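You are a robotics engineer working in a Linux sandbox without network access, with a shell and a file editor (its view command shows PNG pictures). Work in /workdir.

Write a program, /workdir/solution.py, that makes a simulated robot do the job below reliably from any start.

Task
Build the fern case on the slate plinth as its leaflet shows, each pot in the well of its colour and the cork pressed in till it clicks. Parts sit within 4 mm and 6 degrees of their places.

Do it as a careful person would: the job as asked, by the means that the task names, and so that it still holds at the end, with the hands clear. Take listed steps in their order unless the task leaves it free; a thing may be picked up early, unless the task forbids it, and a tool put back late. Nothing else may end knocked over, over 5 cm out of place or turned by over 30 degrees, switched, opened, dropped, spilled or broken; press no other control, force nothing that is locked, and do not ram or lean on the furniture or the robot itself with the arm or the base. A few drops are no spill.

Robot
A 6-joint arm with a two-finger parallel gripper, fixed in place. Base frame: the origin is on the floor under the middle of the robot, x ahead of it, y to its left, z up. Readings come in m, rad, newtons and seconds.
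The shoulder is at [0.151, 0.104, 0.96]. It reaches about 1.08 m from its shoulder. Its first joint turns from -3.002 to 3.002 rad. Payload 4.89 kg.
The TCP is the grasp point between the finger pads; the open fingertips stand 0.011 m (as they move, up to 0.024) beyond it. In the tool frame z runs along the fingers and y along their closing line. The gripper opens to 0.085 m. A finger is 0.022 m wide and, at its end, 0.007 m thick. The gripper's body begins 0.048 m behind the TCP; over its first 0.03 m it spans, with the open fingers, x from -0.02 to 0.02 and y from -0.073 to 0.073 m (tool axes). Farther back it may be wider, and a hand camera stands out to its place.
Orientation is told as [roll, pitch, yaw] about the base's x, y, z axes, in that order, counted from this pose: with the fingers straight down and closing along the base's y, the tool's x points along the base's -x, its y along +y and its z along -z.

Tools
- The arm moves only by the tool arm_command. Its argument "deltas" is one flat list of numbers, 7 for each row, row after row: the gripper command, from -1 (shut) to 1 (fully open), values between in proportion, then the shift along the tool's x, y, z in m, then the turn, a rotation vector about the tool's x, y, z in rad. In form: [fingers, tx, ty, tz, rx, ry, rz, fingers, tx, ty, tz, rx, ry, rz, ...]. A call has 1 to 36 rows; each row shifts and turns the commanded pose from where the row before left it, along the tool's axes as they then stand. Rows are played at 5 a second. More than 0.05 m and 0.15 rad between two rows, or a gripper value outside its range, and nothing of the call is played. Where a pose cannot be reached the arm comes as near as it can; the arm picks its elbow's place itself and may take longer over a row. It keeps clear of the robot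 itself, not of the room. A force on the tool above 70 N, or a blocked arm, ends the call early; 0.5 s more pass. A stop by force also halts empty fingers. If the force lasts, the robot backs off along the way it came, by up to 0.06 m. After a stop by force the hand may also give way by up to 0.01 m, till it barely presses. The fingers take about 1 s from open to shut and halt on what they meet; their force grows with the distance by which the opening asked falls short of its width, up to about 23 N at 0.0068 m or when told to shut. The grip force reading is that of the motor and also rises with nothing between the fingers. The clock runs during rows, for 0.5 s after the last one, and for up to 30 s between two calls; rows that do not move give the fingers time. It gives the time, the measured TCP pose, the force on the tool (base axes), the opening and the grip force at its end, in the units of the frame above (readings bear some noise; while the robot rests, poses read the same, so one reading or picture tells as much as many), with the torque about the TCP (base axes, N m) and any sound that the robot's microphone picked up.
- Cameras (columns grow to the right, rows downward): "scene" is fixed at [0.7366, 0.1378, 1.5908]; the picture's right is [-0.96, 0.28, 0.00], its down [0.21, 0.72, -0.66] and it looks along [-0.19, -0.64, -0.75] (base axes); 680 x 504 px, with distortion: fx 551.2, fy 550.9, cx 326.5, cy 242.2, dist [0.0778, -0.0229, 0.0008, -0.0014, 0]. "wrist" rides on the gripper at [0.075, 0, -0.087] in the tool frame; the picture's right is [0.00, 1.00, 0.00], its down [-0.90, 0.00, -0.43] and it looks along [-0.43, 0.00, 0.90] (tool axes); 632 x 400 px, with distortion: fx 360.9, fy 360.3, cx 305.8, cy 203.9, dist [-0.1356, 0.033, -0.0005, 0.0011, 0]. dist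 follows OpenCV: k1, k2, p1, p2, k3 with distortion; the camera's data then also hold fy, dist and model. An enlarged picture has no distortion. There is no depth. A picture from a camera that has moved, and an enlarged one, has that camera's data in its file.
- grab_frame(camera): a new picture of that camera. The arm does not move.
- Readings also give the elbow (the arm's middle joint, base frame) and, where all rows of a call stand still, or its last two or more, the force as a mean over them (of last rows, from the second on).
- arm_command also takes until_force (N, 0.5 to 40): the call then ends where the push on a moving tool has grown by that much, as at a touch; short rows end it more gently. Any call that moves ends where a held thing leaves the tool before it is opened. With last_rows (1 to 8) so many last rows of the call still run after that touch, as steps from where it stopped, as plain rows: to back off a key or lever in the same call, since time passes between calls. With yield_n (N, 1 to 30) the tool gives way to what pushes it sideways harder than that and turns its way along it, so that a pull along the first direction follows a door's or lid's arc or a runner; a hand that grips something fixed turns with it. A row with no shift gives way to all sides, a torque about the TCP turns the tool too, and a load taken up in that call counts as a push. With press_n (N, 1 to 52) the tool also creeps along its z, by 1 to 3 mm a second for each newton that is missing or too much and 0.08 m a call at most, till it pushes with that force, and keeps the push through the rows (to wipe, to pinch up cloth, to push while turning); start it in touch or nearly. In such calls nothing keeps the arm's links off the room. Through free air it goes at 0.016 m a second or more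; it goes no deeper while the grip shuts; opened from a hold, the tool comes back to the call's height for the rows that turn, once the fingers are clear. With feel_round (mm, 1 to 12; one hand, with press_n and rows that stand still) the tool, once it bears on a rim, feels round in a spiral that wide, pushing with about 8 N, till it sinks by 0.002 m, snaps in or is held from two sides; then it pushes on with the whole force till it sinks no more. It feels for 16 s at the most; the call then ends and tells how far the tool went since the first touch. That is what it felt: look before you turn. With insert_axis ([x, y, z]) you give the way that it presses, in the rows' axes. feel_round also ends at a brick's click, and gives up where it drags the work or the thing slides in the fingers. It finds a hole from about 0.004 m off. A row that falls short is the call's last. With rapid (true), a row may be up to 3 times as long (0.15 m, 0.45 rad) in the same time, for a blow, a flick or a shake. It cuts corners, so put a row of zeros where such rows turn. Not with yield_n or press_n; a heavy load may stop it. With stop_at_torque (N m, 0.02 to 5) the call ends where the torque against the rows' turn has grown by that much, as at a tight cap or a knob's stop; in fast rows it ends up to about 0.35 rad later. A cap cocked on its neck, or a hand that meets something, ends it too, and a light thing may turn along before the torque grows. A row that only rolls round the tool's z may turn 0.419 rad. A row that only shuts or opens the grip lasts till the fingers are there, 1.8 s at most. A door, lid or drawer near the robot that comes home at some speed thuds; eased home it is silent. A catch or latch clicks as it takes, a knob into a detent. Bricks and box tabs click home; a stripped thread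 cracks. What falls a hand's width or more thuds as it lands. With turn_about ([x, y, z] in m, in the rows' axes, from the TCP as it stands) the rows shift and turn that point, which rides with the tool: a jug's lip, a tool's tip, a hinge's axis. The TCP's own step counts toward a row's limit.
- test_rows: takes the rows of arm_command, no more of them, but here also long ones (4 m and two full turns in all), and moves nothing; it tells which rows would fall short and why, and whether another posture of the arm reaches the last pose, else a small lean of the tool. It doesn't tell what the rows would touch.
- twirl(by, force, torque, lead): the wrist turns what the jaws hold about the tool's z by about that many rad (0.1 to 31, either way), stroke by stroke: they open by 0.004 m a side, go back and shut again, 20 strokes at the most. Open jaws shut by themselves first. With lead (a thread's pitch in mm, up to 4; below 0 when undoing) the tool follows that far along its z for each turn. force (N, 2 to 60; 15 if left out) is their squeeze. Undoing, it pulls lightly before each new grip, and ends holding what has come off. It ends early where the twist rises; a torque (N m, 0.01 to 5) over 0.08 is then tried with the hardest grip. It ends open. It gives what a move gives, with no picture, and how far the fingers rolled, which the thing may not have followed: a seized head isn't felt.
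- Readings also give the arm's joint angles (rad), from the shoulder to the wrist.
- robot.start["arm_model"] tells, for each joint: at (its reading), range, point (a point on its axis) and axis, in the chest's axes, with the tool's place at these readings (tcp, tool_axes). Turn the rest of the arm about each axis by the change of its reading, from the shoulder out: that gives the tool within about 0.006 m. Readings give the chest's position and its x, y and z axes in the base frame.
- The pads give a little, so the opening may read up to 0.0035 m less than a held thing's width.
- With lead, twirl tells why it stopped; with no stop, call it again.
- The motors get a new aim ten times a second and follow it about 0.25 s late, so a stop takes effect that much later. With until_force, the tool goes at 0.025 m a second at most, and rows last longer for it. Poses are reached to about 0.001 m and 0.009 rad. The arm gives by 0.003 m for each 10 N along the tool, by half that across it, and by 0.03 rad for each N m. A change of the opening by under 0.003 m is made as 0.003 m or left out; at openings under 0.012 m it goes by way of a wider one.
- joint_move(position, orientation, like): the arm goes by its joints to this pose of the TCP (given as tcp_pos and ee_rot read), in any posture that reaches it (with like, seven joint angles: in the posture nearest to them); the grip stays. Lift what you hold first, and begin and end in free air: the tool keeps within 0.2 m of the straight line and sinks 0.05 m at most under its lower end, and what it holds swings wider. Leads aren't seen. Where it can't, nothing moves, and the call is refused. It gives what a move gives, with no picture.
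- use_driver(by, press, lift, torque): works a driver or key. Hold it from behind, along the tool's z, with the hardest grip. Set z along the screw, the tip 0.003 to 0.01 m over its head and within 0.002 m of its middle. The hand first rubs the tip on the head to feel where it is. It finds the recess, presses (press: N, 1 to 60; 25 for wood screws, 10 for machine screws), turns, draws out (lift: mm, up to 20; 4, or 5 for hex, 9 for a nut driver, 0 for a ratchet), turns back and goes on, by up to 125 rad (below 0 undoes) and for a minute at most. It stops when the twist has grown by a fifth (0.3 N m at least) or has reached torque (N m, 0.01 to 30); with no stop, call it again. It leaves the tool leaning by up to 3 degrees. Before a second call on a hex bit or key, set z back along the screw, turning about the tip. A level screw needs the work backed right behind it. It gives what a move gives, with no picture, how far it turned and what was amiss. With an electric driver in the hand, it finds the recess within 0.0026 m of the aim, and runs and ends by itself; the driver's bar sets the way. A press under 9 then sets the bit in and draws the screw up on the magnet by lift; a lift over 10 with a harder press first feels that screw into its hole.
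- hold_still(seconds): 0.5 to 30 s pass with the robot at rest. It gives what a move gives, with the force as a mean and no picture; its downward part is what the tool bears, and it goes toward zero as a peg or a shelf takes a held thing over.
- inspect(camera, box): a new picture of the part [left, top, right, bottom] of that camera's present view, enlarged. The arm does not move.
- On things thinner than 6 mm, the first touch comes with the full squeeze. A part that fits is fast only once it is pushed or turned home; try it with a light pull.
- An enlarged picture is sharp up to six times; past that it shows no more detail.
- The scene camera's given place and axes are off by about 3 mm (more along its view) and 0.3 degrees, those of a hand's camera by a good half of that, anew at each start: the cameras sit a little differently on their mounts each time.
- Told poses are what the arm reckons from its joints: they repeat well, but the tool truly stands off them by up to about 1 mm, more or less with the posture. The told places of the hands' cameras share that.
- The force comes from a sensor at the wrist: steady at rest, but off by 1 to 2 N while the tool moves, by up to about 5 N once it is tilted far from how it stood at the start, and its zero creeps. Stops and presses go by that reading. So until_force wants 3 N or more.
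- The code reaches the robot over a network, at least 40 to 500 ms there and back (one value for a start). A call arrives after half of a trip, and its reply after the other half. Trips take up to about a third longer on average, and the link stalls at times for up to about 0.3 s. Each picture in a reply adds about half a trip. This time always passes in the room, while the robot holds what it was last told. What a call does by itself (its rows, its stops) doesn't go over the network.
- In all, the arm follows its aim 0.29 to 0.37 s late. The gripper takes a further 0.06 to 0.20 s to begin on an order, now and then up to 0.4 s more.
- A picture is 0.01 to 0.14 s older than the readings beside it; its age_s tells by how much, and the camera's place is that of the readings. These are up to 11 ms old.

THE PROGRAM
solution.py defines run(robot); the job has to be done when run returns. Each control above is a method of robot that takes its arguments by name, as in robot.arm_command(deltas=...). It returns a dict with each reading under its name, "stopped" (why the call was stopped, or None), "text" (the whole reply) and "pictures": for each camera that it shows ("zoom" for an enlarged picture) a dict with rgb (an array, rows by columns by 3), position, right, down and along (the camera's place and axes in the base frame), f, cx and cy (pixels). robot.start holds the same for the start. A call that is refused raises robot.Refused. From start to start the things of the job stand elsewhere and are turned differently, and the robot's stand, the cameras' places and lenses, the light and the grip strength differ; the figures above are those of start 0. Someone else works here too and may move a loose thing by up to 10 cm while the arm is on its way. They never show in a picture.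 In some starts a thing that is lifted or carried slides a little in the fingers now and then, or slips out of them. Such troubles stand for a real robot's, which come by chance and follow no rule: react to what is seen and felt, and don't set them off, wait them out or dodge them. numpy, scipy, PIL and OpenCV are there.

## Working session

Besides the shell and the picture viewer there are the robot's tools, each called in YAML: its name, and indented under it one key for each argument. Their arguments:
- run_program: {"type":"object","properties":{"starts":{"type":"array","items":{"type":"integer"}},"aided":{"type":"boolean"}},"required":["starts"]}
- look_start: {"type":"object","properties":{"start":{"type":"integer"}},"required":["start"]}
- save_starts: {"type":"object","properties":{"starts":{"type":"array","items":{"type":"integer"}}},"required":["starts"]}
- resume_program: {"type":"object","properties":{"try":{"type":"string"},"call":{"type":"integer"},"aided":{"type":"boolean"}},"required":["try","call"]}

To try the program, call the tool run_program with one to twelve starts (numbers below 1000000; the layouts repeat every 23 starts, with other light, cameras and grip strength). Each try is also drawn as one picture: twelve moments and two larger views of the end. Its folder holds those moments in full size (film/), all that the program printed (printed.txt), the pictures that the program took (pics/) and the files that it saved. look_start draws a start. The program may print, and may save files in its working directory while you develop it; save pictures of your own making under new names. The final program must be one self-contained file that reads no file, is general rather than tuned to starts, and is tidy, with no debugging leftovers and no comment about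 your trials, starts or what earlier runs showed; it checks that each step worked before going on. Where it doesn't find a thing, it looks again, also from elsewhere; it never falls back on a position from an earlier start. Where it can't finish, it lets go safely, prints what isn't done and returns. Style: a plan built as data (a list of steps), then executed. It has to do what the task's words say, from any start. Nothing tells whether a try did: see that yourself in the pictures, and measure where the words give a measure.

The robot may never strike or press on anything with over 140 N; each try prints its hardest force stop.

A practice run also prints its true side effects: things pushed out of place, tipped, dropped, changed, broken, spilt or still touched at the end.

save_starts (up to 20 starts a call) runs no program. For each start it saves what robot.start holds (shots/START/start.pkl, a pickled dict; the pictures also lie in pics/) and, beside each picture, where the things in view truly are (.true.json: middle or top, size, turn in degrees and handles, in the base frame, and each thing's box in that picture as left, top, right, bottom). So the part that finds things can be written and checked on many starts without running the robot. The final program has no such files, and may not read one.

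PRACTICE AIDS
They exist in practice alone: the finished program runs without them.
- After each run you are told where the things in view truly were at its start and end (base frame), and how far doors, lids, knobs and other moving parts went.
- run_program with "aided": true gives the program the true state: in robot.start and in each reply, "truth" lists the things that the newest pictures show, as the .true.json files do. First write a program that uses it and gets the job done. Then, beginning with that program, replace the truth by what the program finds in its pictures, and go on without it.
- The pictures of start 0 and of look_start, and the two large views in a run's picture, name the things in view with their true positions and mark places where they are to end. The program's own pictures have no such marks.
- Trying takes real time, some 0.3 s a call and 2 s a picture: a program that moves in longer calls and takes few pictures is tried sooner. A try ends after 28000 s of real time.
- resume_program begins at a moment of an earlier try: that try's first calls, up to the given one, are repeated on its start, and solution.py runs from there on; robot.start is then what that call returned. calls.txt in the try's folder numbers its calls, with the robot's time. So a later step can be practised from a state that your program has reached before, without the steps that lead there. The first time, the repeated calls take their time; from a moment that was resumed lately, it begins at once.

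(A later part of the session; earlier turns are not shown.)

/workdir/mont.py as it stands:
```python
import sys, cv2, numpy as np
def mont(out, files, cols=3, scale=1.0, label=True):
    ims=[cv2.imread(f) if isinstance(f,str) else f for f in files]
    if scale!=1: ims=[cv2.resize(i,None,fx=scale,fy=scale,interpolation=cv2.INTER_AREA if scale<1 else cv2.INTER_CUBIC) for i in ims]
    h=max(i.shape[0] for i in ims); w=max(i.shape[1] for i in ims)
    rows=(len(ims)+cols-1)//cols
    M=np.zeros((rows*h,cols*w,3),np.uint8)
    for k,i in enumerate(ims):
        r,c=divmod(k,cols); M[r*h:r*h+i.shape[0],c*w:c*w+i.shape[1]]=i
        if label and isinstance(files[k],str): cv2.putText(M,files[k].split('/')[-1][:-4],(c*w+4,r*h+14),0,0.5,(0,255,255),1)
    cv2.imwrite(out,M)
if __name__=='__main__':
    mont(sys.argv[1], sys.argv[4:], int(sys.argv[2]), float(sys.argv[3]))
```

View /workdir/tmp/f.png

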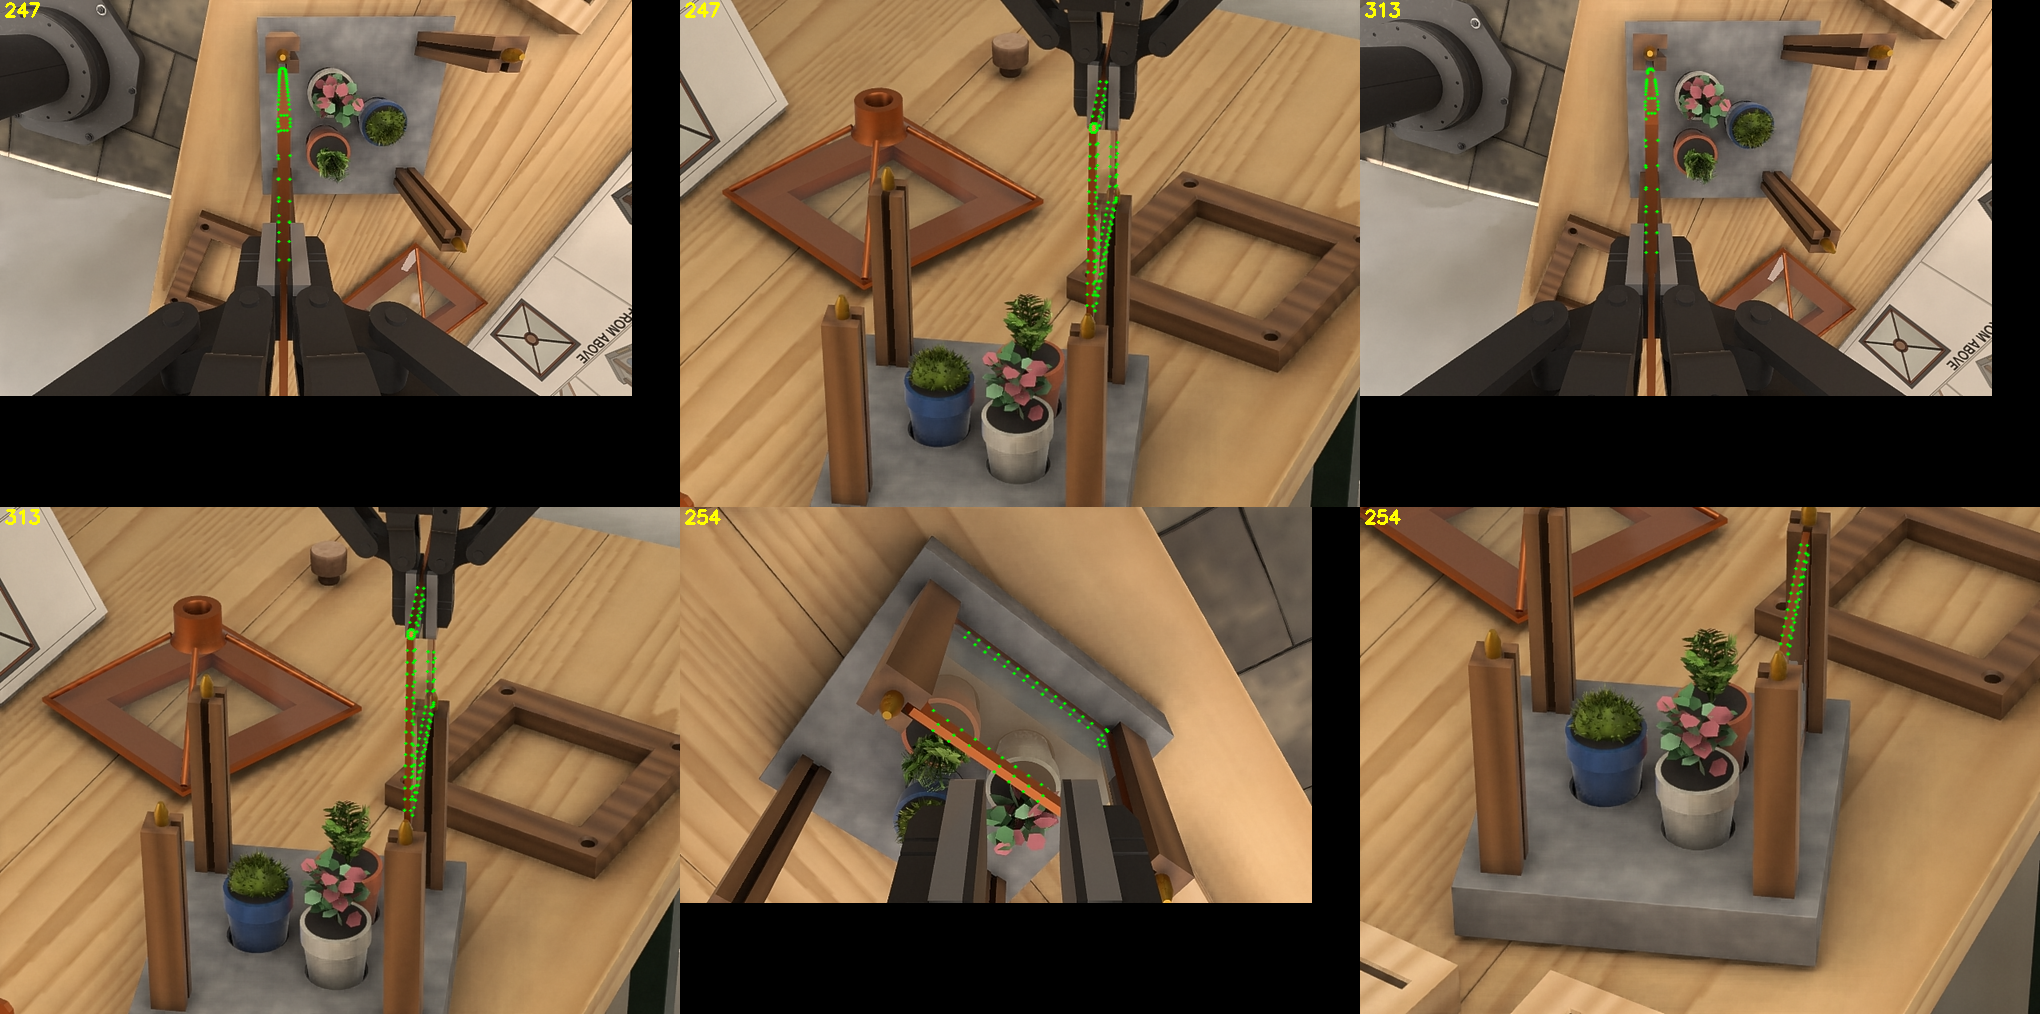

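```bash
cd /workdir; awk '/carry_out right pane/{f=1} /put_back/{f=0} f' runs/015_start69/log.txt | grep -v "cand\|stock\|still_there\|^>\|POST\|look_at\|fit.*measure_held" | cut -c1-175 | awk '!/ c[0-9]+ arm/ || /stopped/' | head -40; echo; awk '/carry_out left pane/{f=1} /> recover/{f=0} f' runs/015_start76/log.txt | grep -v "cand\|stock\|still_there\|^>\|POST\|look_at\|fit.*measure_held" | cut -c1-175 | awk '!/ c[0-9]+ arm/ || /stopped/' | head -14;  awk '/carry_out back pane/{f=1} /carry_out left pane/{f=0} f' runs/015_start70/log.txt | grep "^  = \(mea\|set\|check\)" | tail -7
```

```text
  = choose az 180 lean 0 off 0 cost 0.0
   fit278 measure_waiting PANE x1 v[238] (0.71 -1.14 0.00 | 0.00 0.00 0.10) sup 0.87 n 108
  = measure_held grip (0.28 2.16 -3.30 | 0.07 0.14 0.14) goal (0.79 -0.87 133.33 | -0.22 -0.06 -0.14)
  = measure_held grip (0.43 2.20 -3.21 | 0.12 0.21 0.17) goal (-0.45 -0.70 115.44 | -0.23 0.11 0.29)
  = measure_held grip (0.33 2.30 -3.05 | 0.14 0.19 0.29) goal (-0.47 -0.11 114.74 | 0.03 0.10 0.22)
  = line_up [6.0000e-02 3.0000e-01 1.1483e+02]
 c252 arm n31 {'until_force': 6.0} t519 p[0.6587, -0.443, 0.9909] r[-0.003, -0.003, -0.304] F[0.0, 1.4, 0.9] T[-0.19, 0.02, 0.0] w0.0032 stopped in row 3: the force on the too
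  = measure_held grip (0.21 2.36 -2.86 | 0.13 0.16 0.36) goal (-0.24 -0.16 123.51 | 0.01 0.12 0.26)
  = measure_held grip (0.29 2.33 -2.90 | 0.11 0.21 0.30) goal (-0.13 -0.35 114.40 | 0.02 0.01 -0.28)
  = measure_held grip (0.34 2.25 -3.22 | 0.11 0.24 0.23) goal (-0.38 -0.35 115.58 | -0.11 0.05 -0.08)
  = measure_held grip (0.43 2.23 -3.32 | 0.09 0.26 0.18) goal (-0.59 -0.46 115.40 | -0.08 0.04 0.06)
  = measure_held grip (0.36 2.22 -3.23 | 0.09 0.26 0.17) goal (-0.69 -0.43 115.05 | -0.22 0.01 -0.13)
  = measure_held grip (0.38 2.23 -3.14 | 0.10 0.25 0.18) goal (-0.31 0.17 115.10 | -0.02 0.08 -0.07)
  = line_up [2.2000e-01 6.0000e-02 1.1518e+02]
 c271 arm n31 {'until_force': 6.0} t547 p[0.6589, -0.4431, 0.991] r[-0.002, -0.005, -0.307] F[0.1, 0.4, 0.8] T[-0.06, 0.04, 0.01] w0.0032 stopped in row 3: the force on the to
  = measure_held grip (0.32 2.22 -3.33 | 0.03 0.31 0.14) goal (-0.38 0.22 123.02 | 0.02 0.02 -0.10)
  = measure_held grip (0.37 2.22 -3.27 | 0.07 0.30 0.17) goal (-0.55 0.18 115.28 | -0.00 0.03 -0.07)
  = line_up [1.7000e-01 6.0000e-02 1.1531e+02]
 c278 arm n31 {'until_force': 6.0} t556 p[0.6589, -0.443, 0.9909] r[-0.002, -0.007, -0.307] F[-0.3, 0.6, 0.0] T[-0.09, -0.04, 0.01] w0.0032 stopped in row 3: the force on the 
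  = measure_held grip (0.23 2.29 -3.19 | 0.08 0.36 0.25) goal (-0.34 0.09 123.44 | 0.00 -0.05 0.01)
  = measure_held grip (0.37 2.30 -3.09 | 0.13 0.39 0.31) goal (0.47 -0.49 115.13 | -0.05 -0.08 0.08)
  = measure_held grip (0.41 2.24 -3.20 | 0.09 0.45 0.20) goal (0.37 -0.52 114.72 | -0.06 -0.15 -0.13)
  = measure_held grip (0.46 2.25 -3.11 | 0.10 0.44 0.24) goal (0.12 -0.25 114.74 | -0.12 -0.19 0.26)
  = measure_held grip (0.32 2.32 -3.10 | 0.11 0.42 0.28) goal (-0.65 -0.03 114.83 | -0.18 -0.02 0.07)
  = line_up [  0.55   0.3  114.86]
 c294 arm n31 {'until_force': 6.0} t580 p[0.6591, -0.4434, 0.9908] r[0.002, -0.007, -0.305] F[-0.5, 0.5, 0.3] T[-0.07, -0.07, 0.0] w0.0032 stopped in row 3: the force on the t
  = measure_held grip (0.23 2.21 -3.00 | 0.09 0.44 0.19) goal (0.21 -1.26 123.14 | -0.18 -0.04 -0.04)
  SETBACK in set_down it doesn't go into its seat
  SETBACK in carry_out it doesn't go into its seat
  = choose az 180 lean 0 off 0 cost 0.0
   fit414 measure_waiting PANE x1 v[366] (-5.95 -1.67 0.00 | 0.00 0.00 -0.20) sup 0.52 n 142
  = choose az 180 lean 0 off 0 cost 0.0
   fit415 measure_waiting PANE x1 v[369] (-1.47 0.17 0.00 | 0.00 0.00 -0.27) sup 0.68 n 105
  = measure_held grip (2.93 -0.14 -20.38 | 2.59 0.08 0.37) goal (-2.39 -2.31 117.65 | -2.24 0.33 -0.03)
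  = measure_held grip (2.82 -0.77 -22.83 | 0.80 0.27 0.20) goal (0.42 3.72 112.89 | 1.84 -0.48 -0.22)
  = measure_held grip (2.76 -0.82 -22.77 | 0.53 0.30 0.11) goal (-0.62 0.38 115.14 | 0.28 0.05 -0.02)
  = line_up [7.0000e-02 3.5000e-01 1.1518e+02]
 c383 arm n31 {'until_force': 6.0} t723 p[0.6591, -0.4377, 0.8969] r[-0.016, -0.007, -0.305] F[-0.1, 1.1, 0.5] T[-0.19, -0.01, 0.01] w0.0032 stopped in row 31: the force on th
  = set_down above 0.5
   fit436 check_seated PANE x1 v[386, 387] (0.00 0.55 -0.05 | -0.40 -0.23 -0.07) sup 0.89 n 191

  = choose az 180 lean 0 off 0 cost 0.1
   fit249 measure_waiting PANE x1 v[207] (0.86 0.76 0.00 | 0.00 0.00 0.25) sup 0.89 n 124
  = measure_held grip (-0.66 -0.47 1.46 | 0.03 -0.15 -0.17) goal (3.29 -1.76 136.90 | -0.39 -0.51 -0.34)
  = measure_held grip (-0.68 -0.46 1.44 | 0.05 -0.21 -0.17) goal (-0.13 -1.09 115.01 | -0.08 0.48 0.09)
  = measure_held grip (-0.81 -0.43 1.47 | 0.12 -0.27 -0.18) goal (-0.06 -1.23 115.63 | -0.12 0.31 0.13)
  = measure_held grip (-0.65 -0.47 1.57 | 0.05 -0.22 -0.17) goal (0.17 -0.41 114.98 | -0.04 -0.16 0.09)
  = line_up [8.0000e-02 6.0000e-02 1.1512e+02]
 c224 arm n31 {'until_force': 6.0} t357 p[0.5405, -0.4118, 0.8742] r[0.002, 0.007, -1.005] F[-0.1, -0.6, -0.6] T[0.08, -0.05, 0.01] w0.0032 stopped in row 31: the force on the
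  = set_down above 1.6
   fit276 check_seated PANE x1 v[227, 228] (1.31 0.96 -0.57 | 0.36 0.22 0.00) sup 0.86 n 197
   fit279 check_seated PANE x1 v[230, 231] (0.56 0.53 -0.33 | -0.14 -0.07 0.03) sup 0.77 n 177
   fit282 check_seated PANE x1 v[233, 234] (0.07 -0.24 0.33 | 0.02 -0.12 -0.20) sup 0.77 n 171
  SETBACK in check_seated it sits 4.4 mm and 0.2 degrees off
  SETBACK in carry_out it sits 4.4 mm and 0.2 degrees off
  = measure_held grip (-0.89 0.18 -6.02 | 0.08 -2.45 0.27) goal (-2.63 0.85 115.05 | 0.05 0.03 0.92)
  = set_down above 6.2
  = measure_held grip (-3.65 0.19 2.12 | 0.09 -0.12 0.27) goal (-0.65 0.03 138.52 | -0.50 0.57 0.22)
  = measure_held grip (-4.37 0.15 3.03 | 0.11 -0.61 0.24) goal (-0.80 0.70 116.19 | 0.09 0.63 -0.33)
  = measure_held grip (-4.44 0.11 3.33 | 0.07 -0.69 0.25) goal (-0.25 0.31 115.69 | 0.16 -0.22 0.12)
  = set_down above 3.4
  = check_seated (-1.47 -0.20 0.95 | 0.13 -0.24 0.00) 2.0 mm 0.3 deg
```

```bash
cd /workdir; awk '/carry_out right pane/{f=1} /put_back/{f=0} f' runs/015_start69/log.txt | grep "fit\| c2" | head -14 | cut -c1-150; grep -h "= measure_held" runs/015_start69/log.txt | awk '{printf "%s ", $5}' ; python3 fv.py 015_start69 283 290
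```

```text
 c236 arm n12  t491 p[0.833, -0.2512, 0.9197] r[-0.005, -0.005, -0.844] F[-0.1, 0.6, 0.5] T[-0.1, 0.0, 0.03] w0.0148  
 c237 arm n1  t492 p[0.833, -0.2511, 0.9198] r[-0.005, -0.005, -0.844] F[-0.1, 0.7, 0.8] T[-0.1, 0.0, 0.04] w0.0148  
   fit278 measure_waiting PANE x1 v[238] (0.71 -1.14 0.00 | 0.00 0.00 0.10) sup 0.87 n 108
 c239 arm n4  t495 p[0.8353, -0.2536, 0.8893] r[0.004, -0.002, -0.845] F[0.3, 1.2, 0.6] T[-0.17, 0.05, 0.01] w0.0148  
 c240 arm n8 {'until_force': 6.0} t498 p[0.835, -0.2536, 0.8512] r[0.004, -0.002, -0.845] F[-0.6, 0.5, 0.5] T[-0.08, -0.06, 0.0] w0.0148  
 c241 arm n1  t500 p[0.835, -0.2535, 0.8514] r[0.005, -0.002, -0.845] F[-0.1, 0.4, 0.4] T[-0.02, -0.04, 0.0] w0.0032  
 c242 arm n3  t501 p[0.8349, -0.2535, 0.8812] r[0.004, -0.002, -0.845] F[0.4, 0.7, -0.9] T[-0.1, 0.08, 0.0] w0.0032  
 c243 arm n15  t506 p[0.658, -0.4421, 1.0099] r[0.001, -0.002, -0.307] F[-0.1, 0.9, -0.5] T[-0.15, 0.01, 0.01] w0.0032  
   fit279 look_at POT x11 v[244] (-0.05 -0.15 0.00 | 0.00 0.00 -0.05) sup 0.75 n 860
   fit280 look_at POT x11 v[245] (0.10 -0.18 -0.00 | 0.00 0.00 -0.01) sup 0.65 n 862
   fit281 measure_held POST x1 v[244, 245] (-0.00 -0.01 0.02 | -0.02 -0.06 -0.04) sup 0.70 n 187
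   fit282 measure_held POST x1 v[244, 245] (-0.00 0.00 -0.01 | 0.08 0.01 0.10) sup 0.69 n 110
   fit283 measure_held PANE x1 v[244, 245] (0.14 1.41 -3.09 | 0.36 0.03 0.02) sup 0.77 n 305
   fit284 measure_held PANE x1 v[244, 245] (0.14 1.40 -3.10 | 0.36 0.03 0.02) sup 0.77 n 305
-0.92 -1.00 -0.94 -0.98 -0.91 -1.01 -1.09 -1.04 -0.83 -0.85 -0.79 -0.82 -0.86 -1.02 -0.89 -0.89 -0.81 -0.85 -0.91 -0.86 -0.84 2.16 2.20 2.30 2.36 2.33 2.25 2.23 2.22 2.23 2.22 2.22 2.29 2.30 2.24 2.25 2.32 2.21 2.12 2.10 2.09 2.10 2.10 2.10 2.09 2.10 2.11 2.09 2.10 2.11 2.10 2.10 -0.14 -0.77 -0.82 -1.00 -1.06 -0.92 -0.93 -0.78 -0.96 
```

View /workdir/tmp/f.png

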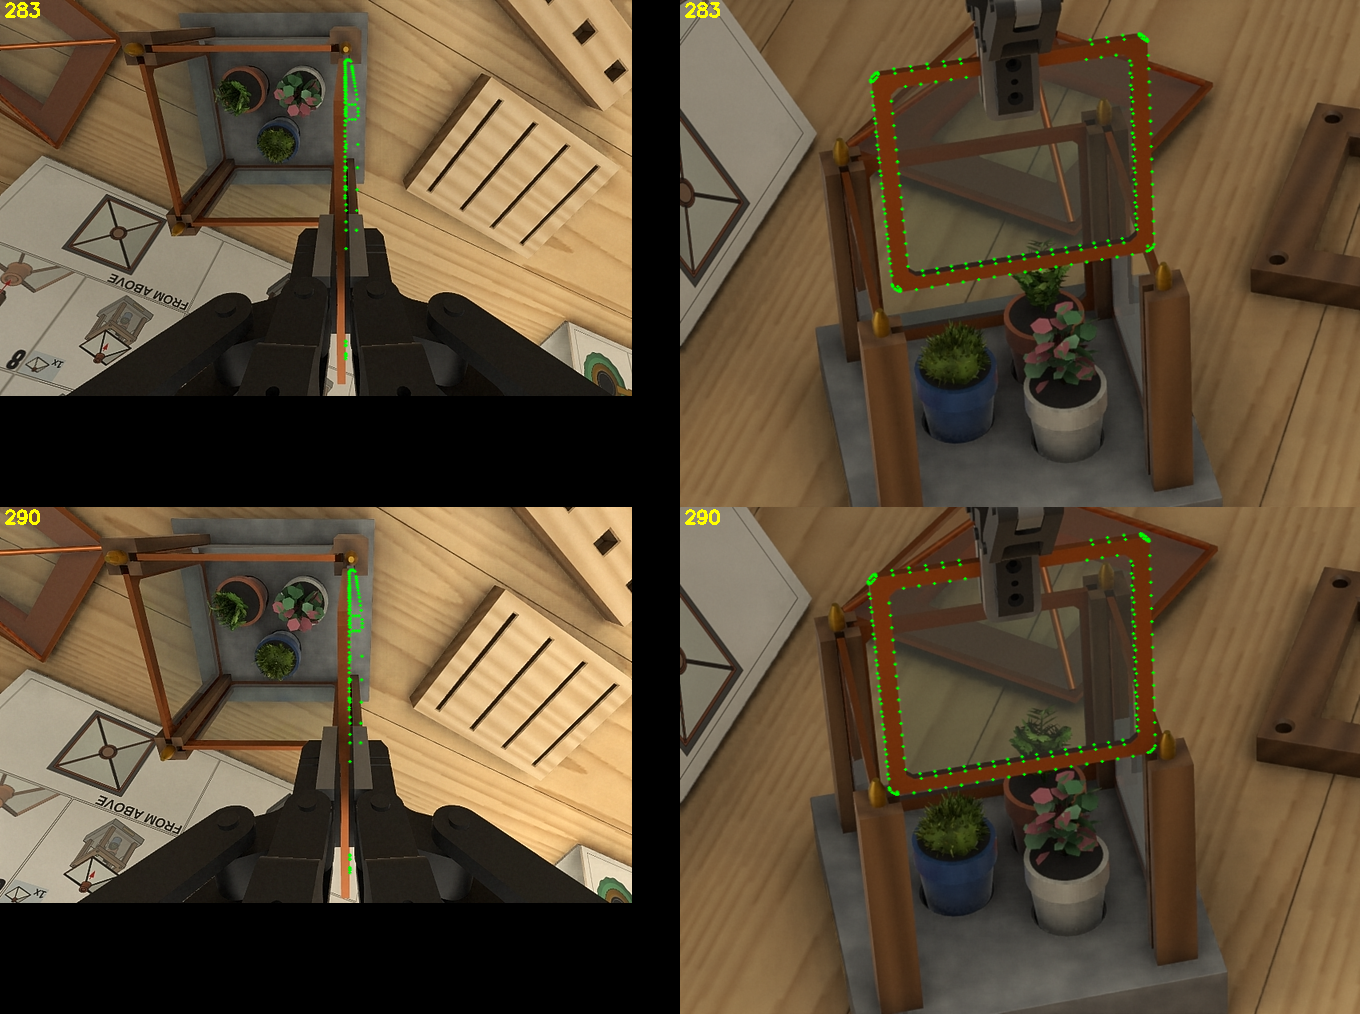

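```bash
cd /workdir; ls runs/015_start70/film; python3 - <<'E'
import cv2,glob
from mont import mont
fs=sorted(glob.glob('/workdir/runs/015_start70/pics/*.png'),key=lambda f:int(f.split('/')[-1].split('_')[0]))
mont('/workdir/tmp/a.png',[fs[-2],fs[-1]],2,1.2)
E
grep -n "c26[0-9] \|c27[0-2] " runs/015_start70/log.txt | cut -c1-170
```

```text
00_0s.png
01_30s.png
02_66s.png
03_131s.png
04_185s.png
05_291s.png
06_401s.png
07_563s.png
08_614s.png
09_725s.png
10_852s.png
11_911s.png
599: c260 arm n6 {'until_force': 6.0} t471 p[0.5833, -0.2692, 0.9845] r[-0.002, 0.026, -2.044] F[0.4, 0.5, -0.6] T[-0.08, 0.01, -0.03] w0.0031  
614: c263 arm n8  t475 p[0.5817, -0.2719, 0.9165] r[-0.021, -0.003, -2.043] F[4.0, 7.6, 10.4] T[-0.36, 0.24, -0.06] w0.0031  
620: c266 arm n10  t479 p[0.5813, -0.2728, 0.9189] r[-0.017, 0.01, -2.042] F[3.3, 6.5, 8.9] T[-0.36, 0.18, -0.04] w0.0031  
621: c267 arm n16 {'until_force': 6.0} t482 p[0.5818, -0.2709, 0.8799] r[-0.016, 0.019, -2.039] F[4.7, 8.2, 0.8] T[-0.17, -0.02, 0.01] w0.0031 stopped in row 12: the forc
623: c268 arm n1  t484 p[0.582, -0.271, 0.8798] r[-0.018, 0.023, -2.04] F[0.4, -0.2, 0.0] T[0.05, 0.04, -0.01] w0.0148  
624: c269 arm n5  t486 p[0.5792, -0.2754, 0.9503] r[-0.018, 0.023, -2.04] F[0.5, 0.1, -1.1] T[0.01, 0.05, -0.01] w0.0148  
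628: c270 arm n10  t489 p[0.579, -0.2766, 1.1009] r[-0.018, 0.023, -2.04] F[0.5, -0.3, -0.9] T[0.06, 0.07, -0.03] w0.0148  
629: c271 arm n1  t492 p[0.579, -0.2766, 1.1008] r[-0.018, 0.023, -2.04] F[0.1, -0.5, -1.2] T[0.1, 0.02, -0.03] w0.0850  
630: c272 arm n16  t496 p[0.5266, -0.1805, 1.1607] r[0.011, 0.006, -0.359] F[0.3, 0.3, -1.0] T[-0.01, 0.0, -0.04] w0.0850  
```

View /workdir/tmp/a.png

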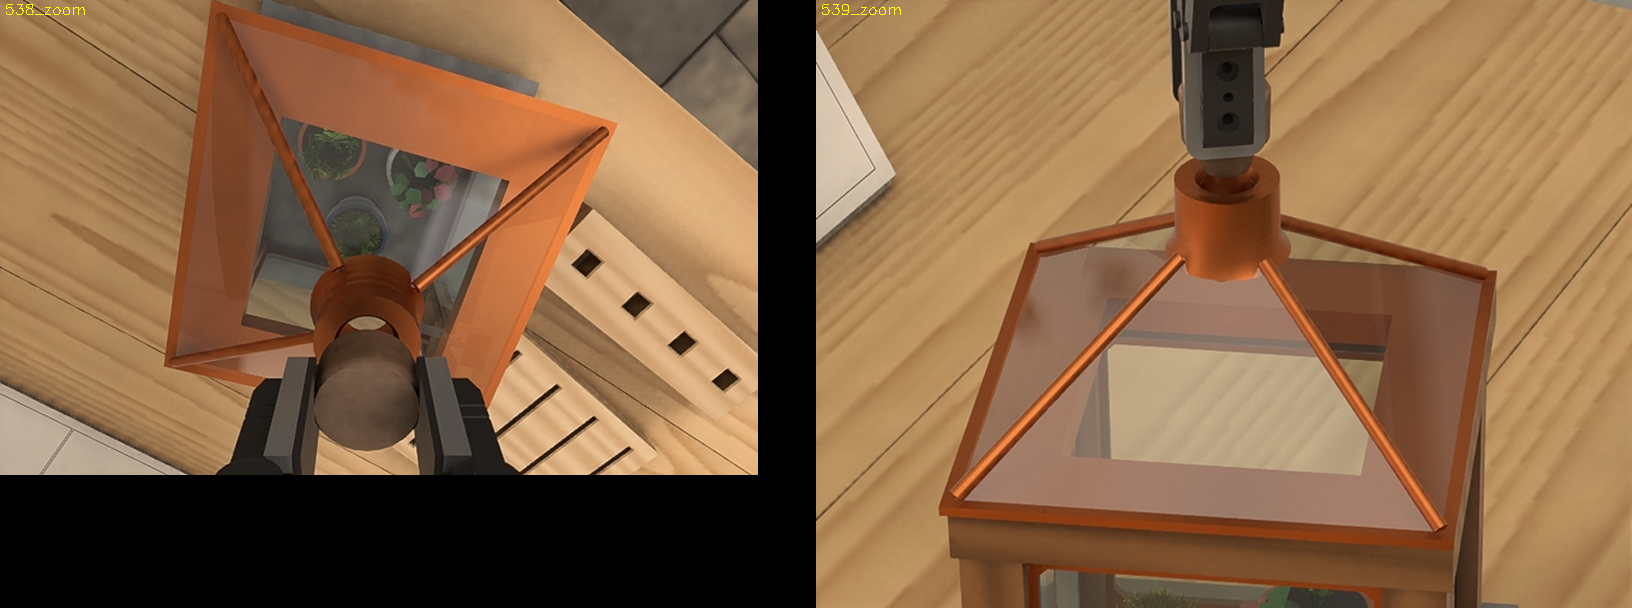

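```bash
cd /workdir; wc -l parts/*.py; cat parts/a_base.py parts/b_shapes.py parts/c_arm.py
```

```text
  120 parts/a_base.py
  193 parts/b_shapes.py
  177 parts/c_arm.py
  290 parts/d_vision.py
  146 parts/e_detect.py
  253 parts/f_plan.py
   87 parts/g_find.py
  369 parts/h_job.py
 1635 total
"""Builds the fern case on its slate plinth, in the order of its leaflet.

The parts are found by colour in a survey of the table and then measured by fitting their
edges in enlarged pictures. Each part is measured again in the fingers, lined up with its
place, lowered under a force guard and looked at once more after it is let go.
Lengths are in metres, angles in radians, and poses are 4 x 4 matrices.
"""
import contextlib
import functools
import itertools
import math
from dataclasses import dataclass

import cv2
import numpy as np
from scipy.optimize import least_squares
from scipy.spatial import ConvexHull
from scipy.spatial.transform import Rotation

MM = 0.001
DEG = math.pi / 180
QUARTER = math.pi / 2
UP = np.array([0.0, 0.0, 1.0])
FINGERS_DOWN = np.diag([-1.0, 1.0, -1.0, 1.0])


class Setback(Exception):
    """An attempt failed in a way that another attempt may mend."""


class Stuck(Exception):
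    """The job can't go on."""


# ------------------------------------------------------------------------------- poses

def unit(vector):
    return np.asarray(vector, float) / np.linalg.norm(vector)


def wrap(angle, period=2 * math.pi):
    return (angle + period / 2) % period - period / 2


def twist(shift=(0, 0, 0), turn=(0, 0, 0)):
    matrix = np.eye(4)
    matrix[:3, :3] = Rotation.from_rotvec(turn).as_matrix()
    matrix[:3, 3] = shift
    return matrix


def pose(x=0.0, y=0.0, z=0.0, yaw=0.0):
    return twist((x, y, z), (0, 0, yaw))


def inverse(matrix):
    return np.linalg.inv(matrix)


def apply(matrix, points):
    return np.asarray(points, float) @ matrix[:3, :3].T + matrix[:3, 3]


def shifted(matrix, shift):
    return twist(shift) @ matrix


def raised(matrix, height):
    return shifted(matrix, height * UP)


def turned(matrix, turn, about):
    """The pose turned by a rotation vector of the base frame about a point."""
    return twist(about, turn) @ shifted(matrix, -np.asarray(about))


def turn_of(matrix):
    return Rotation.from_matrix(matrix[:3, :3]).as_rotvec()


def yaw_of(matrix):
    """The turn about the vertical that is left when the tilt is taken out."""
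    return math.atan2(matrix[1, 0] - matrix[0, 1], matrix[0, 0] + matrix[1, 1])


def tilt_of(matrix):
    return math.acos(np.clip(matrix[2, 2], -1, 1))


def levelled(matrix):
    return pose(*matrix[:3, 3], yaw_of(matrix))


def gap(a, b):
    """Distance and angle between two poses."""
    return np.linalg.norm(a[:3, 3] - b[:3, 3]), np.linalg.norm(turn_of(inverse(a) @ b))


def between(a, b, share):
    result = a @ twist(turn=share * turn_of(inverse(a) @ b))
    result[:3, 3] = a[:3, 3] + share * (b[:3, 3] - a[:3, 3])
    return result


def frame_of(position, axes):
    """The pose whose x, y and z axes are nearest to the three given directions."""
    matrix = twist(position)
    matrix[:3, :3] = Rotation.from_matrix(np.transpose(axes)).as_matrix()
    return matrix


def pointing(position, direction):
    """A pose whose z axis runs along a direction."""
    z = unit(direction)
    x = unit(np.cross(np.eye(3)[np.argmin(np.abs(z))], z))
    matrix = np.eye(4)
    matrix[:3] = np.transpose([x, np.cross(z, x), z, position])
    return matrix


# ------------------------------------------------- shapes (their measures are millimetres)

class Solid:
    """A convex body, given by its corners."""

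    def __init__(self, corners):
        self.corners = np.array(corners, float) * MM
        self.hull = ConvexHull(self.corners)
        self.planes = np.unique(self.hull.equations.round(7), axis=0)

    def heights(self, points):
        return points @ self.planes[:, :3].T + self.planes[:, 3]

    def distance(self, points):
        return self.heights(points).max(axis=-1)

    def hides(self, points, eye, margin):
        """Whether each line of sight passes through the body, grown by a margin."""
        start = self.heights(points) - margin
        slope = self.heights(eye) - margin - start
        slope[slope == 0] = 1e-12
        crossing = -start / slope
        return np.where(slope < 0, crossing, 0).max(axis=1) < np.where(slope > 0, crossing, 1).min(axis=1)

    def skin(self, spacing):
        """Points all over the surface, about one to each cell of a grid."""
        points = [self.corners]
        for triangle in self.corners[self.hull.simplices]:
            count = math.ceil(np.ptp(triangle, axis=0).max() / spacing * 2)
            a, b = np.triu_indices(count + 1)
            points.append(np.c_[a, b - a, count - b] @ triangle / count)
        points = np.vstack(points)
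        return points[np.unique(np.round(points / spacing), axis=0, return_index=True)[1]]


def block(x, y, z):
    """A box; a single number stands for the range from minus to plus that number."""
    return Solid(list(itertools.product(*[(-side, side) if np.isscalar(side) else side for side in (x, y, z)])))


def circle(radius, z, centre=(0, 0), count=24):
    angles = np.arange(count) * 2 * math.pi / count
    return np.c_[centre[0] + radius * np.cos(angles), centre[1] + radius * np.sin(angles), np.full(count, z)]


def lattice(x, y, z):
    return np.array(list(itertools.product(x, y, z)), float)


def band(half, z):
    """Points along the sides of a square."""
    along = np.linspace(-0.7, 0.7, 5) * half
    return np.vstack([lattice(along, (-half, half), [z]), lattice((-half, half), along, [z])])


def square(half, z, centre=(0, 0)):
    return np.array([(centre[0] + half * x, centre[1] + half * y, z) for x, y in CORNERS])


def drum(low_radius, low, high_radius, high):
    return Solid(np.vstack([circle(low_radius, low, count=12), circle(high_radius, high, count=12)]))


def bars(outer, inner, z):
    """The four sides of a square ring."""
    return [solid for side in ((inner, outer), (-outer, -inner))
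            for solid in (block(side, outer, z), block(outer, side, z))]


def line(a, b):
    """Samples of an edge, each a point and its direction."""
    a, b = np.array(a, float), np.array(b, float)
    count = max(2, round(math.sqrt(np.linalg.norm(b - a)) * 1.5))
    shares = (np.arange(count)[:, None] + 1) / (count + 1)
    return np.c_[(a + shares * (b - a)) * MM, np.tile(unit(b - a), (count, 1))]


def loop(corners):
    return np.vstack([line(a, b) for a, b in zip(corners, np.roll(corners, -1, axis=0))])


def ring(radius, z, centre=(0, 0)):
    count = round(9 * math.sqrt(radius))
    return np.c_[circle(radius, z, centre, count) * MM, circle(1, 0, count=count) @ pose(yaw=QUARTER)[:3, :3].T]


def uprights(corners, low, high):
    return np.vstack([line((x, y, low), (x, y, high)) for x, y, *_ in corners])


def prism(half, low, high):
    return np.vstack([loop(square(half, low)), loop(square(half, high)), uprights(square(half, 0), low, high)])


class Shape:
    """A thing as the cameras see it and as the hand has to avoid it; z is 0 at its foot.

    Solids hide what lies behind them and glass doesn't. Drums are round bodies, whose
    outline depends on the point of view. A turn by the period leaves the shape the same.
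    A blank is the shape without the details that tell its four sides apart.
    """

    def __init__(self, solids=(), edges=(), drums=(), glass=(), period=0.0, blank=None, spacing=6 * MM):
        self.solids = [*solids, *(drum(*measures) for measures in drums)]
        self.fixed_edges, self.drums, self.period, self.blank = list(edges), drums, period, blank
        self.cloud = np.vstack([solid.skin(spacing) for solid in (*self.solids, *glass)])
        self.low, self.high = self.cloud.min(axis=0), self.cloud.max(axis=0)
        self.middle = (self.low + self.high) / 2
        shares = np.array([share for share in itertools.product((-1, -0.5, 0, 0.5, 1), repeat=3)
                           if np.count_nonzero(np.abs(share) == 1) == 2])
        self.halo = self.middle + shares * (self.high - self.middle + 8 * MM)

    def edges(self, eye):
        """The samples of the edges that the shape itself doesn't hide from an eye."""
        edges = list(self.fixed_edges)
        for low_radius, low, high_radius, high in self.drums:
            radius = low_radius + (high_radius - low_radius) * (eye[2] / MM - low) / (high - low)
            cosine = radius * MM / max(math.hypot(*eye[:2]), MM)
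            if abs(cosine) < 0.9:
                for angle in math.atan2(eye[1], eye[0]) + np.array([-1, 1]) * math.acos(cosine):
                    way = np.array([math.cos(angle), math.sin(angle)])
                    edges.append(line((*low_radius * way, low), (*high_radius * way, high)))
        edges = np.vstack(edges)
        for solid in self.solids:
            edges = edges[~solid.hides(edges[:, :3], eye, -0.15 * MM)]
        return edges


CORNERS = ((-1, -1), (1, -1), (1, 1), (-1, 1))
SOCKETS = [(60 * x, 60 * y) for x, y in CORNERS]
WELLS = [(0, -25), (-25, 21), (25, 21)]
PLINTH_TOP, WELL_DEPTH, TENON, POST_BODY, PIN = 30.5, 10, 17, 111.6, 12
POST_TOP = TENON + POST_BODY
FRAME_THICKNESS, SPIGOT, ROOF_TOP, SHANK, CORK_TOP, POT_TOP, PANE_TOP = 16, 8, 80, 10, 25.7, 42.1, 110
STAND_TOP, STAND_FLOOR = 26, 8

PLINTH = Shape(
    [block(80, 80, (0, PLINTH_TOP - 1))],
    [loop(square(80, PLINTH_TOP)), *(loop(square(6.75, PLINTH_TOP - 0.9, socket)) for socket in SOCKETS)],
    period=2 * math.pi)


def post(section, **traits):
    return Shape(
        [block(9, 9, (TENON, POST_TOP)), block(6.5, 6.5, (0, TENON))],
        [loop([(x, y, POST_TOP) for x, y in section]), uprights(section, TENON, POST_TOP),
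         loop(square(9, TENON)), loop(square(6.5, 0)), uprights(square(6.5, 0), 0, TENON),
         ring(1.5, POST_TOP + PIN)],
        drums=[(3.5, POST_TOP, 1.5, POST_TOP + PIN)], **traits)


POST = post([(-9, -9), (9, -9), (9, -2.15), (4.2, -2.15), (4.2, 2.15), (9, 2.15),
             (9, 9), (2.15, 9), (2.15, 4.2), (-2.15, 4.2), (-2.15, 9), (-9, 9)],
            period=2 * math.pi, blank=post(9 * np.array(CORNERS)))

PANE_OUTLINE = [(-52, 0), (52, 0), (55, 3), (55, 107), (52, 110), (-52, 110), (-55, 107), (-55, 3)]
PANE = Shape(
    [block((48, 55), 1.5, (3, 107)), block((-55, -48), 1.5, (3, 107)),
     block(52, 1.5, (0, 7)), block(52, 1.5, (103, 110))],
    [*(loop([(x, y, z) for x, z in outline]) for y in (-1.5, 1.5)
       for outline in (PANE_OUTLINE, [(-48, 7), (48, 7), (48, 103), (-48, 103)])),
     *(line((x, -1.5, z), (x, 1.5, z)) for x, z in PANE_OUTLINE)],
    glass=[block(48, 1.5, (7, 103))], period=math.pi)

FRAME = Shape(
    bars(71, 47.8, (1.2, FRAME_THICKNESS - 1.2)),
    [prism(71, 0, FRAME_THICKNESS), loop(square(47.8, FRAME_THICKNESS - 1.2)), loop(square(47.8, 1.2)),
     *(ring(4.05, FRAME_THICKNESS - 1.2, socket) for socket in SOCKETS)],
    period=QUARTER)

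ROOF = Shape(
    bars(71.9, 43.2, (SPIGOT, SPIGOT + 2.6)),
    [loop(square(71.9, SPIGOT)), loop(square(71.9, SPIGOT + 2.6)), loop(square(43.2, SPIGOT + 2.6)),
     ring(15, ROOF_TOP), ring(9.2, ROOF_TOP)],
    drums=[(15, ROOF_TOP - 11, 15, ROOF_TOP), (17.3, ROOF_TOP - 19, 15.3, ROOF_TOP - 11)],
    glass=[Solid([*square(72, SPIGOT + 2.6), *square(11, ROOF_TOP - 22)]), block(47, 47, (0, SPIGOT))],
    period=QUARTER)

CORK = Shape(
    edges=[ring(12, CORK_TOP), ring(13, CORK_TOP - 1.2), ring(12.6, SHANK), ring(6.8, 0)],
    drums=[(12.7, SHANK, 13, CORK_TOP - 1.2), (7.6, 1, 7.8, SHANK)], spacing=4 * MM)

POT = Shape(
    [drum(8, POT_TOP, 17, POT_TOP + 10), drum(17, POT_TOP + 10, 14, 76)],
    [ring(18.5, POT_TOP), ring(16.2, POT_TOP + 0.3), ring(18.5, POT_TOP - 11), ring(13.9, 1.2)],
    drums=[(18.5, POT_TOP - 11, 18.5, POT_TOP), (13.9, 1.2, 16.9, POT_TOP - 11)], spacing=5 * MM)

POST_STAND = Shape([block(28, 28, (0, STAND_TOP))])
PANE_STAND = Shape([block(68, 22, (0, STAND_TOP))])
LEAFLET = Shape([block(210, 2, (0, 300))], [loop([(-210, -2, 0), (210, -2, 0), (210, -2, 300), (-210, -2, 300)])],
                period=2 * math.pi, spacing=12 * MM)


# --------------------------------------------------------------------------------- arm

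FULL_OPENING = 85 * MM
REACH_MARGIN = 8 * MM
ROLL_LIMIT = 2.9
MAX_ROWS = 36


def fingertip(opening):
    """How far the fingertips stand beyond the TCP."""
    return 11 * MM + math.sqrt(0.0571 ** 2 - (0.0375 - (FULL_OPENING - opening) / 2) ** 2) - 0.043


@functools.lru_cache(maxsize=None)
def finger_solids(millimetres):
    """The pads, then the rest of the fingers, in the tool's frame at an opening."""
    inner, tip = millimetres / 2, fingertip(millimetres * MM) / MM
    outlines = [
        [(11, inner, tip), (11, inner + 7, tip), (11, inner + 14, tip - 8), (11, inner + 14, tip - 38),
         (11, inner, tip - 38)],
        [(13, inner + 14, tip - 20), (19.5, inner + 32, tip - 40), (19.5, inner + 32, tip - 55),
         (19.5, inner + 2, tip - 55), (19.5, inner + 2, tip - 38)],
        [(19.5, inner + 32, tip - 50), (19.5, inner + 2, tip - 50), (19.5, 0, -72), (19.5, 0, -100),
         (19.5, 68, -100), (19.5, 68, -75)]]
    return [Solid([(x * front, y * side, z) for x, y, z in outline for front in (-1, 1)])
            for outline in outlines for side in (-1, 1)]


HAND_BODY = [drum(46, -300, 44, -70), block((-64, -30), 22, (-145, -80)), block((35, 98), 18, (-125, -76))]
WRIST_LINK, SIDE_LINK, FOREARM = drum(46, -60, 46, 100), drum(48, -190, 48, 55), drum(48, -40, 62, 392)


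class Linkage:
    """What the arm reaches in its present posture, from the robot's own arm model."""

    def __init__(self, start):
        model = start["arm_model"]
        point = np.array(model["point"]) + start["chest position"]
        side = np.array(model["axis"][1])
        tcp = np.array(model["tcp"]) + start["chest position"]
        along = np.array(model["tool_axes"][2])

        def in_plane(vector):
            return np.linalg.norm(vector - (vector @ side) * side)

        self.base = point[0]
        self.upper_arm, self.forearm = in_plane(point[3] - point[1]), in_plane(point[4] - point[3])
        self.hand = (tcp - point[5]) @ along
        centre = tcp - self.hand * along
        self.offset = (centre - self.base) @ side
        self.wrist = in_plane(centre - point[4])

    def bearing(self, point):
        """The angle of the first joint that brings the wrist's centre over a point."""
        x, y = point[:2] - self.base[:2]
        return math.atan2(y, x) - math.asin(min(1.0, self.offset / math.hypot(x, y)))

    def joints(self, tool):
        """The wrist's centre, its two axes, and the way from the shoulder to the forearm's end."""
        centre = tool[:3, 3] - self.hand * tool[:3, 2]
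        bearing = self.bearing(centre)
        side = np.array([-math.sin(bearing), math.cos(bearing), 0.0])
        outward = unit(np.cross(tool[:3, 2], side))
        return centre, side, outward, centre - self.wrist * outward - self.offset * side - self.base

    def slack(self, tool):
        """How much reach is left at a pose of the tool."""
        return self.upper_arm + self.forearm - np.linalg.norm(self.joints(tool)[3])

    def roll(self, tool):
        """The angle of the last joint."""
        outward = self.joints(tool)[2]
        return math.atan2(tool[:3, 0] @ np.cross(outward, tool[:3, 2]), -tool[:3, 0] @ outward)

    def bodies(self, tool):
        """The hand's body and the arm as far as the elbow, as solids with their poses."""
        centre, side, outward, stretch = self.joints(tool)
        length = np.linalg.norm(stretch)
        cosine = (length ** 2 + self.forearm ** 2 - self.upper_arm ** 2) / (2 * length * self.forearm)
        back = twist(turn=side * math.acos(min(1.0, cosine)))[:3, :3] @ -stretch
        return [*((solid, tool) for solid in HAND_BODY),
                (WRIST_LINK, pointing(centre, -outward)),
                (SIDE_LINK, pointing(centre - self.wrist * outward, side)),
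                (FOREARM, pointing(self.base + stretch, back))]

    def within_reach(self, tool, pivot, margin=REACH_MARGIN):
        """The pose leant towards the robot about a point, just as far as the reach asks."""
        if self.slack(tool) >= margin:
            return tool
        axis = np.cross(unit((pivot - self.base) * [1, 1, 0]), UP)
        low, high = 0.0, 1.0
        for _ in range(12):
            lean = (low + high) / 2
            if self.slack(turned(tool, lean * axis, pivot)) >= margin:
                high = lean
            else:
                low = lean
        return turned(tool, high * axis, pivot)

    def swing(self, a, b, carried, shares):
        """Poses between two that keep a carried frame as level as it is at their ends.

        They roll the way round that the last joint allows.
        """
        def parts(tool):
            frame = tool @ carried
            heading = self.bearing(tool[:3, 3] - self.hand * tool[:3, 2]) - self.roll(tool)
            yaw = yaw_of(frame)
            facing = yaw + yaw_of(inverse(carried) @ FINGERS_DOWN)
            yaw += heading + wrap(facing - heading) - facing
            return np.r_[frame[:3, 3], turn_of(frame @ pose(yaw=-yaw)), yaw]

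        mixes = [(1 - share) * parts(a) + share * parts(b) for share in shares]
        return [twist(mix[:3], mix[3:6]) @ pose(yaw=mix[6]) @ inverse(carried) for mix in mixes]


class Arm:
    """Moves the tool and keeps its latest readings, and the aim that the next rows start from."""

    def __init__(self, robot):
        self.robot = robot
        self.linkage = Linkage(robot.start)
        self.command, self.clicked = 1.0, False
        self.read(robot.start)
        self.aim, self.sightings = self.tool, 0

    def read(self, reply):
        self.reply = reply
        self.tool = twist(reply["tcp_pos"], Rotation.from_euler("xyz", reply["ee_rot"]).as_rotvec())
        self.tool = self.tool @ FINGERS_DOWN
        self.opening = reply["grip_width"]
        self.clicked |= any(word in str(reply.get("heard")) for word in ("snap", "click"))

    def locate(self, tool):
        """Takes in the tool's exact pose, which scatters about the aim with the joints' friction."""
        self.sightings += 1
        self.tool, self.aim = tool, between(self.aim, tool, 1 / min(self.sightings, 3))

    def play(self, rows, **options):
        """Plays rows of shift and turn; tells why they were stopped, if they were."""
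        for first in range(0, len(rows), MAX_ROWS):
            deltas = [float(value) for row in rows[first:first + MAX_ROWS]
                      for value in (self.command, *row)]
            self.read(self.robot.arm_command(deltas=deltas, **options))
            if self.reply["stopped"]:
                return self.reply["stopped"]
        return None

    def follow(self, poses, step=40 * MM, pause=1, **options):
        """Takes the tool through the poses in rows of a given length, then pauses for some rows."""
        rows, last = [], self.aim
        for target in poses:
            distance, angle = gap(last, target)
            count = max(1, math.ceil(max(distance / step, angle / 0.14) - 0.01))
            origin = last
            for index in range(1, count + 1):
                ahead = between(origin, target, index / count)
                delta = inverse(last) @ ahead
                rows.append(np.r_[delta[:3, 3], turn_of(delta)])
                last = ahead
        stopped = self.play(rows + [np.zeros(6)] * pause, **options)
        if stopped or gap(last, self.aim)[0] > 40 * MM:
            self.sightings = 0
        self.aim = self.tool if stopped else last
        return stopped

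    def run_up(self, target, pivot):
        """A way to a nearby pose that takes up the joints' friction the same way each time."""
        axes = pose(yaw=self.linkage.bearing(target[:3, 3]))
        start = shifted(turned(target, apply(axes, (0.03, 0, -0.03)), pivot), apply(axes, (0, 2.5 * MM, 9 * MM)))
        return [between(start, target, share) for share in (0, 0.1, 0.5, 0.85, 1)]

    def fingers(self, opening):
        self.command = float(np.clip(2 * opening / FULL_OPENING - 1, -1, 1))
        self.play([np.zeros(6)])
```

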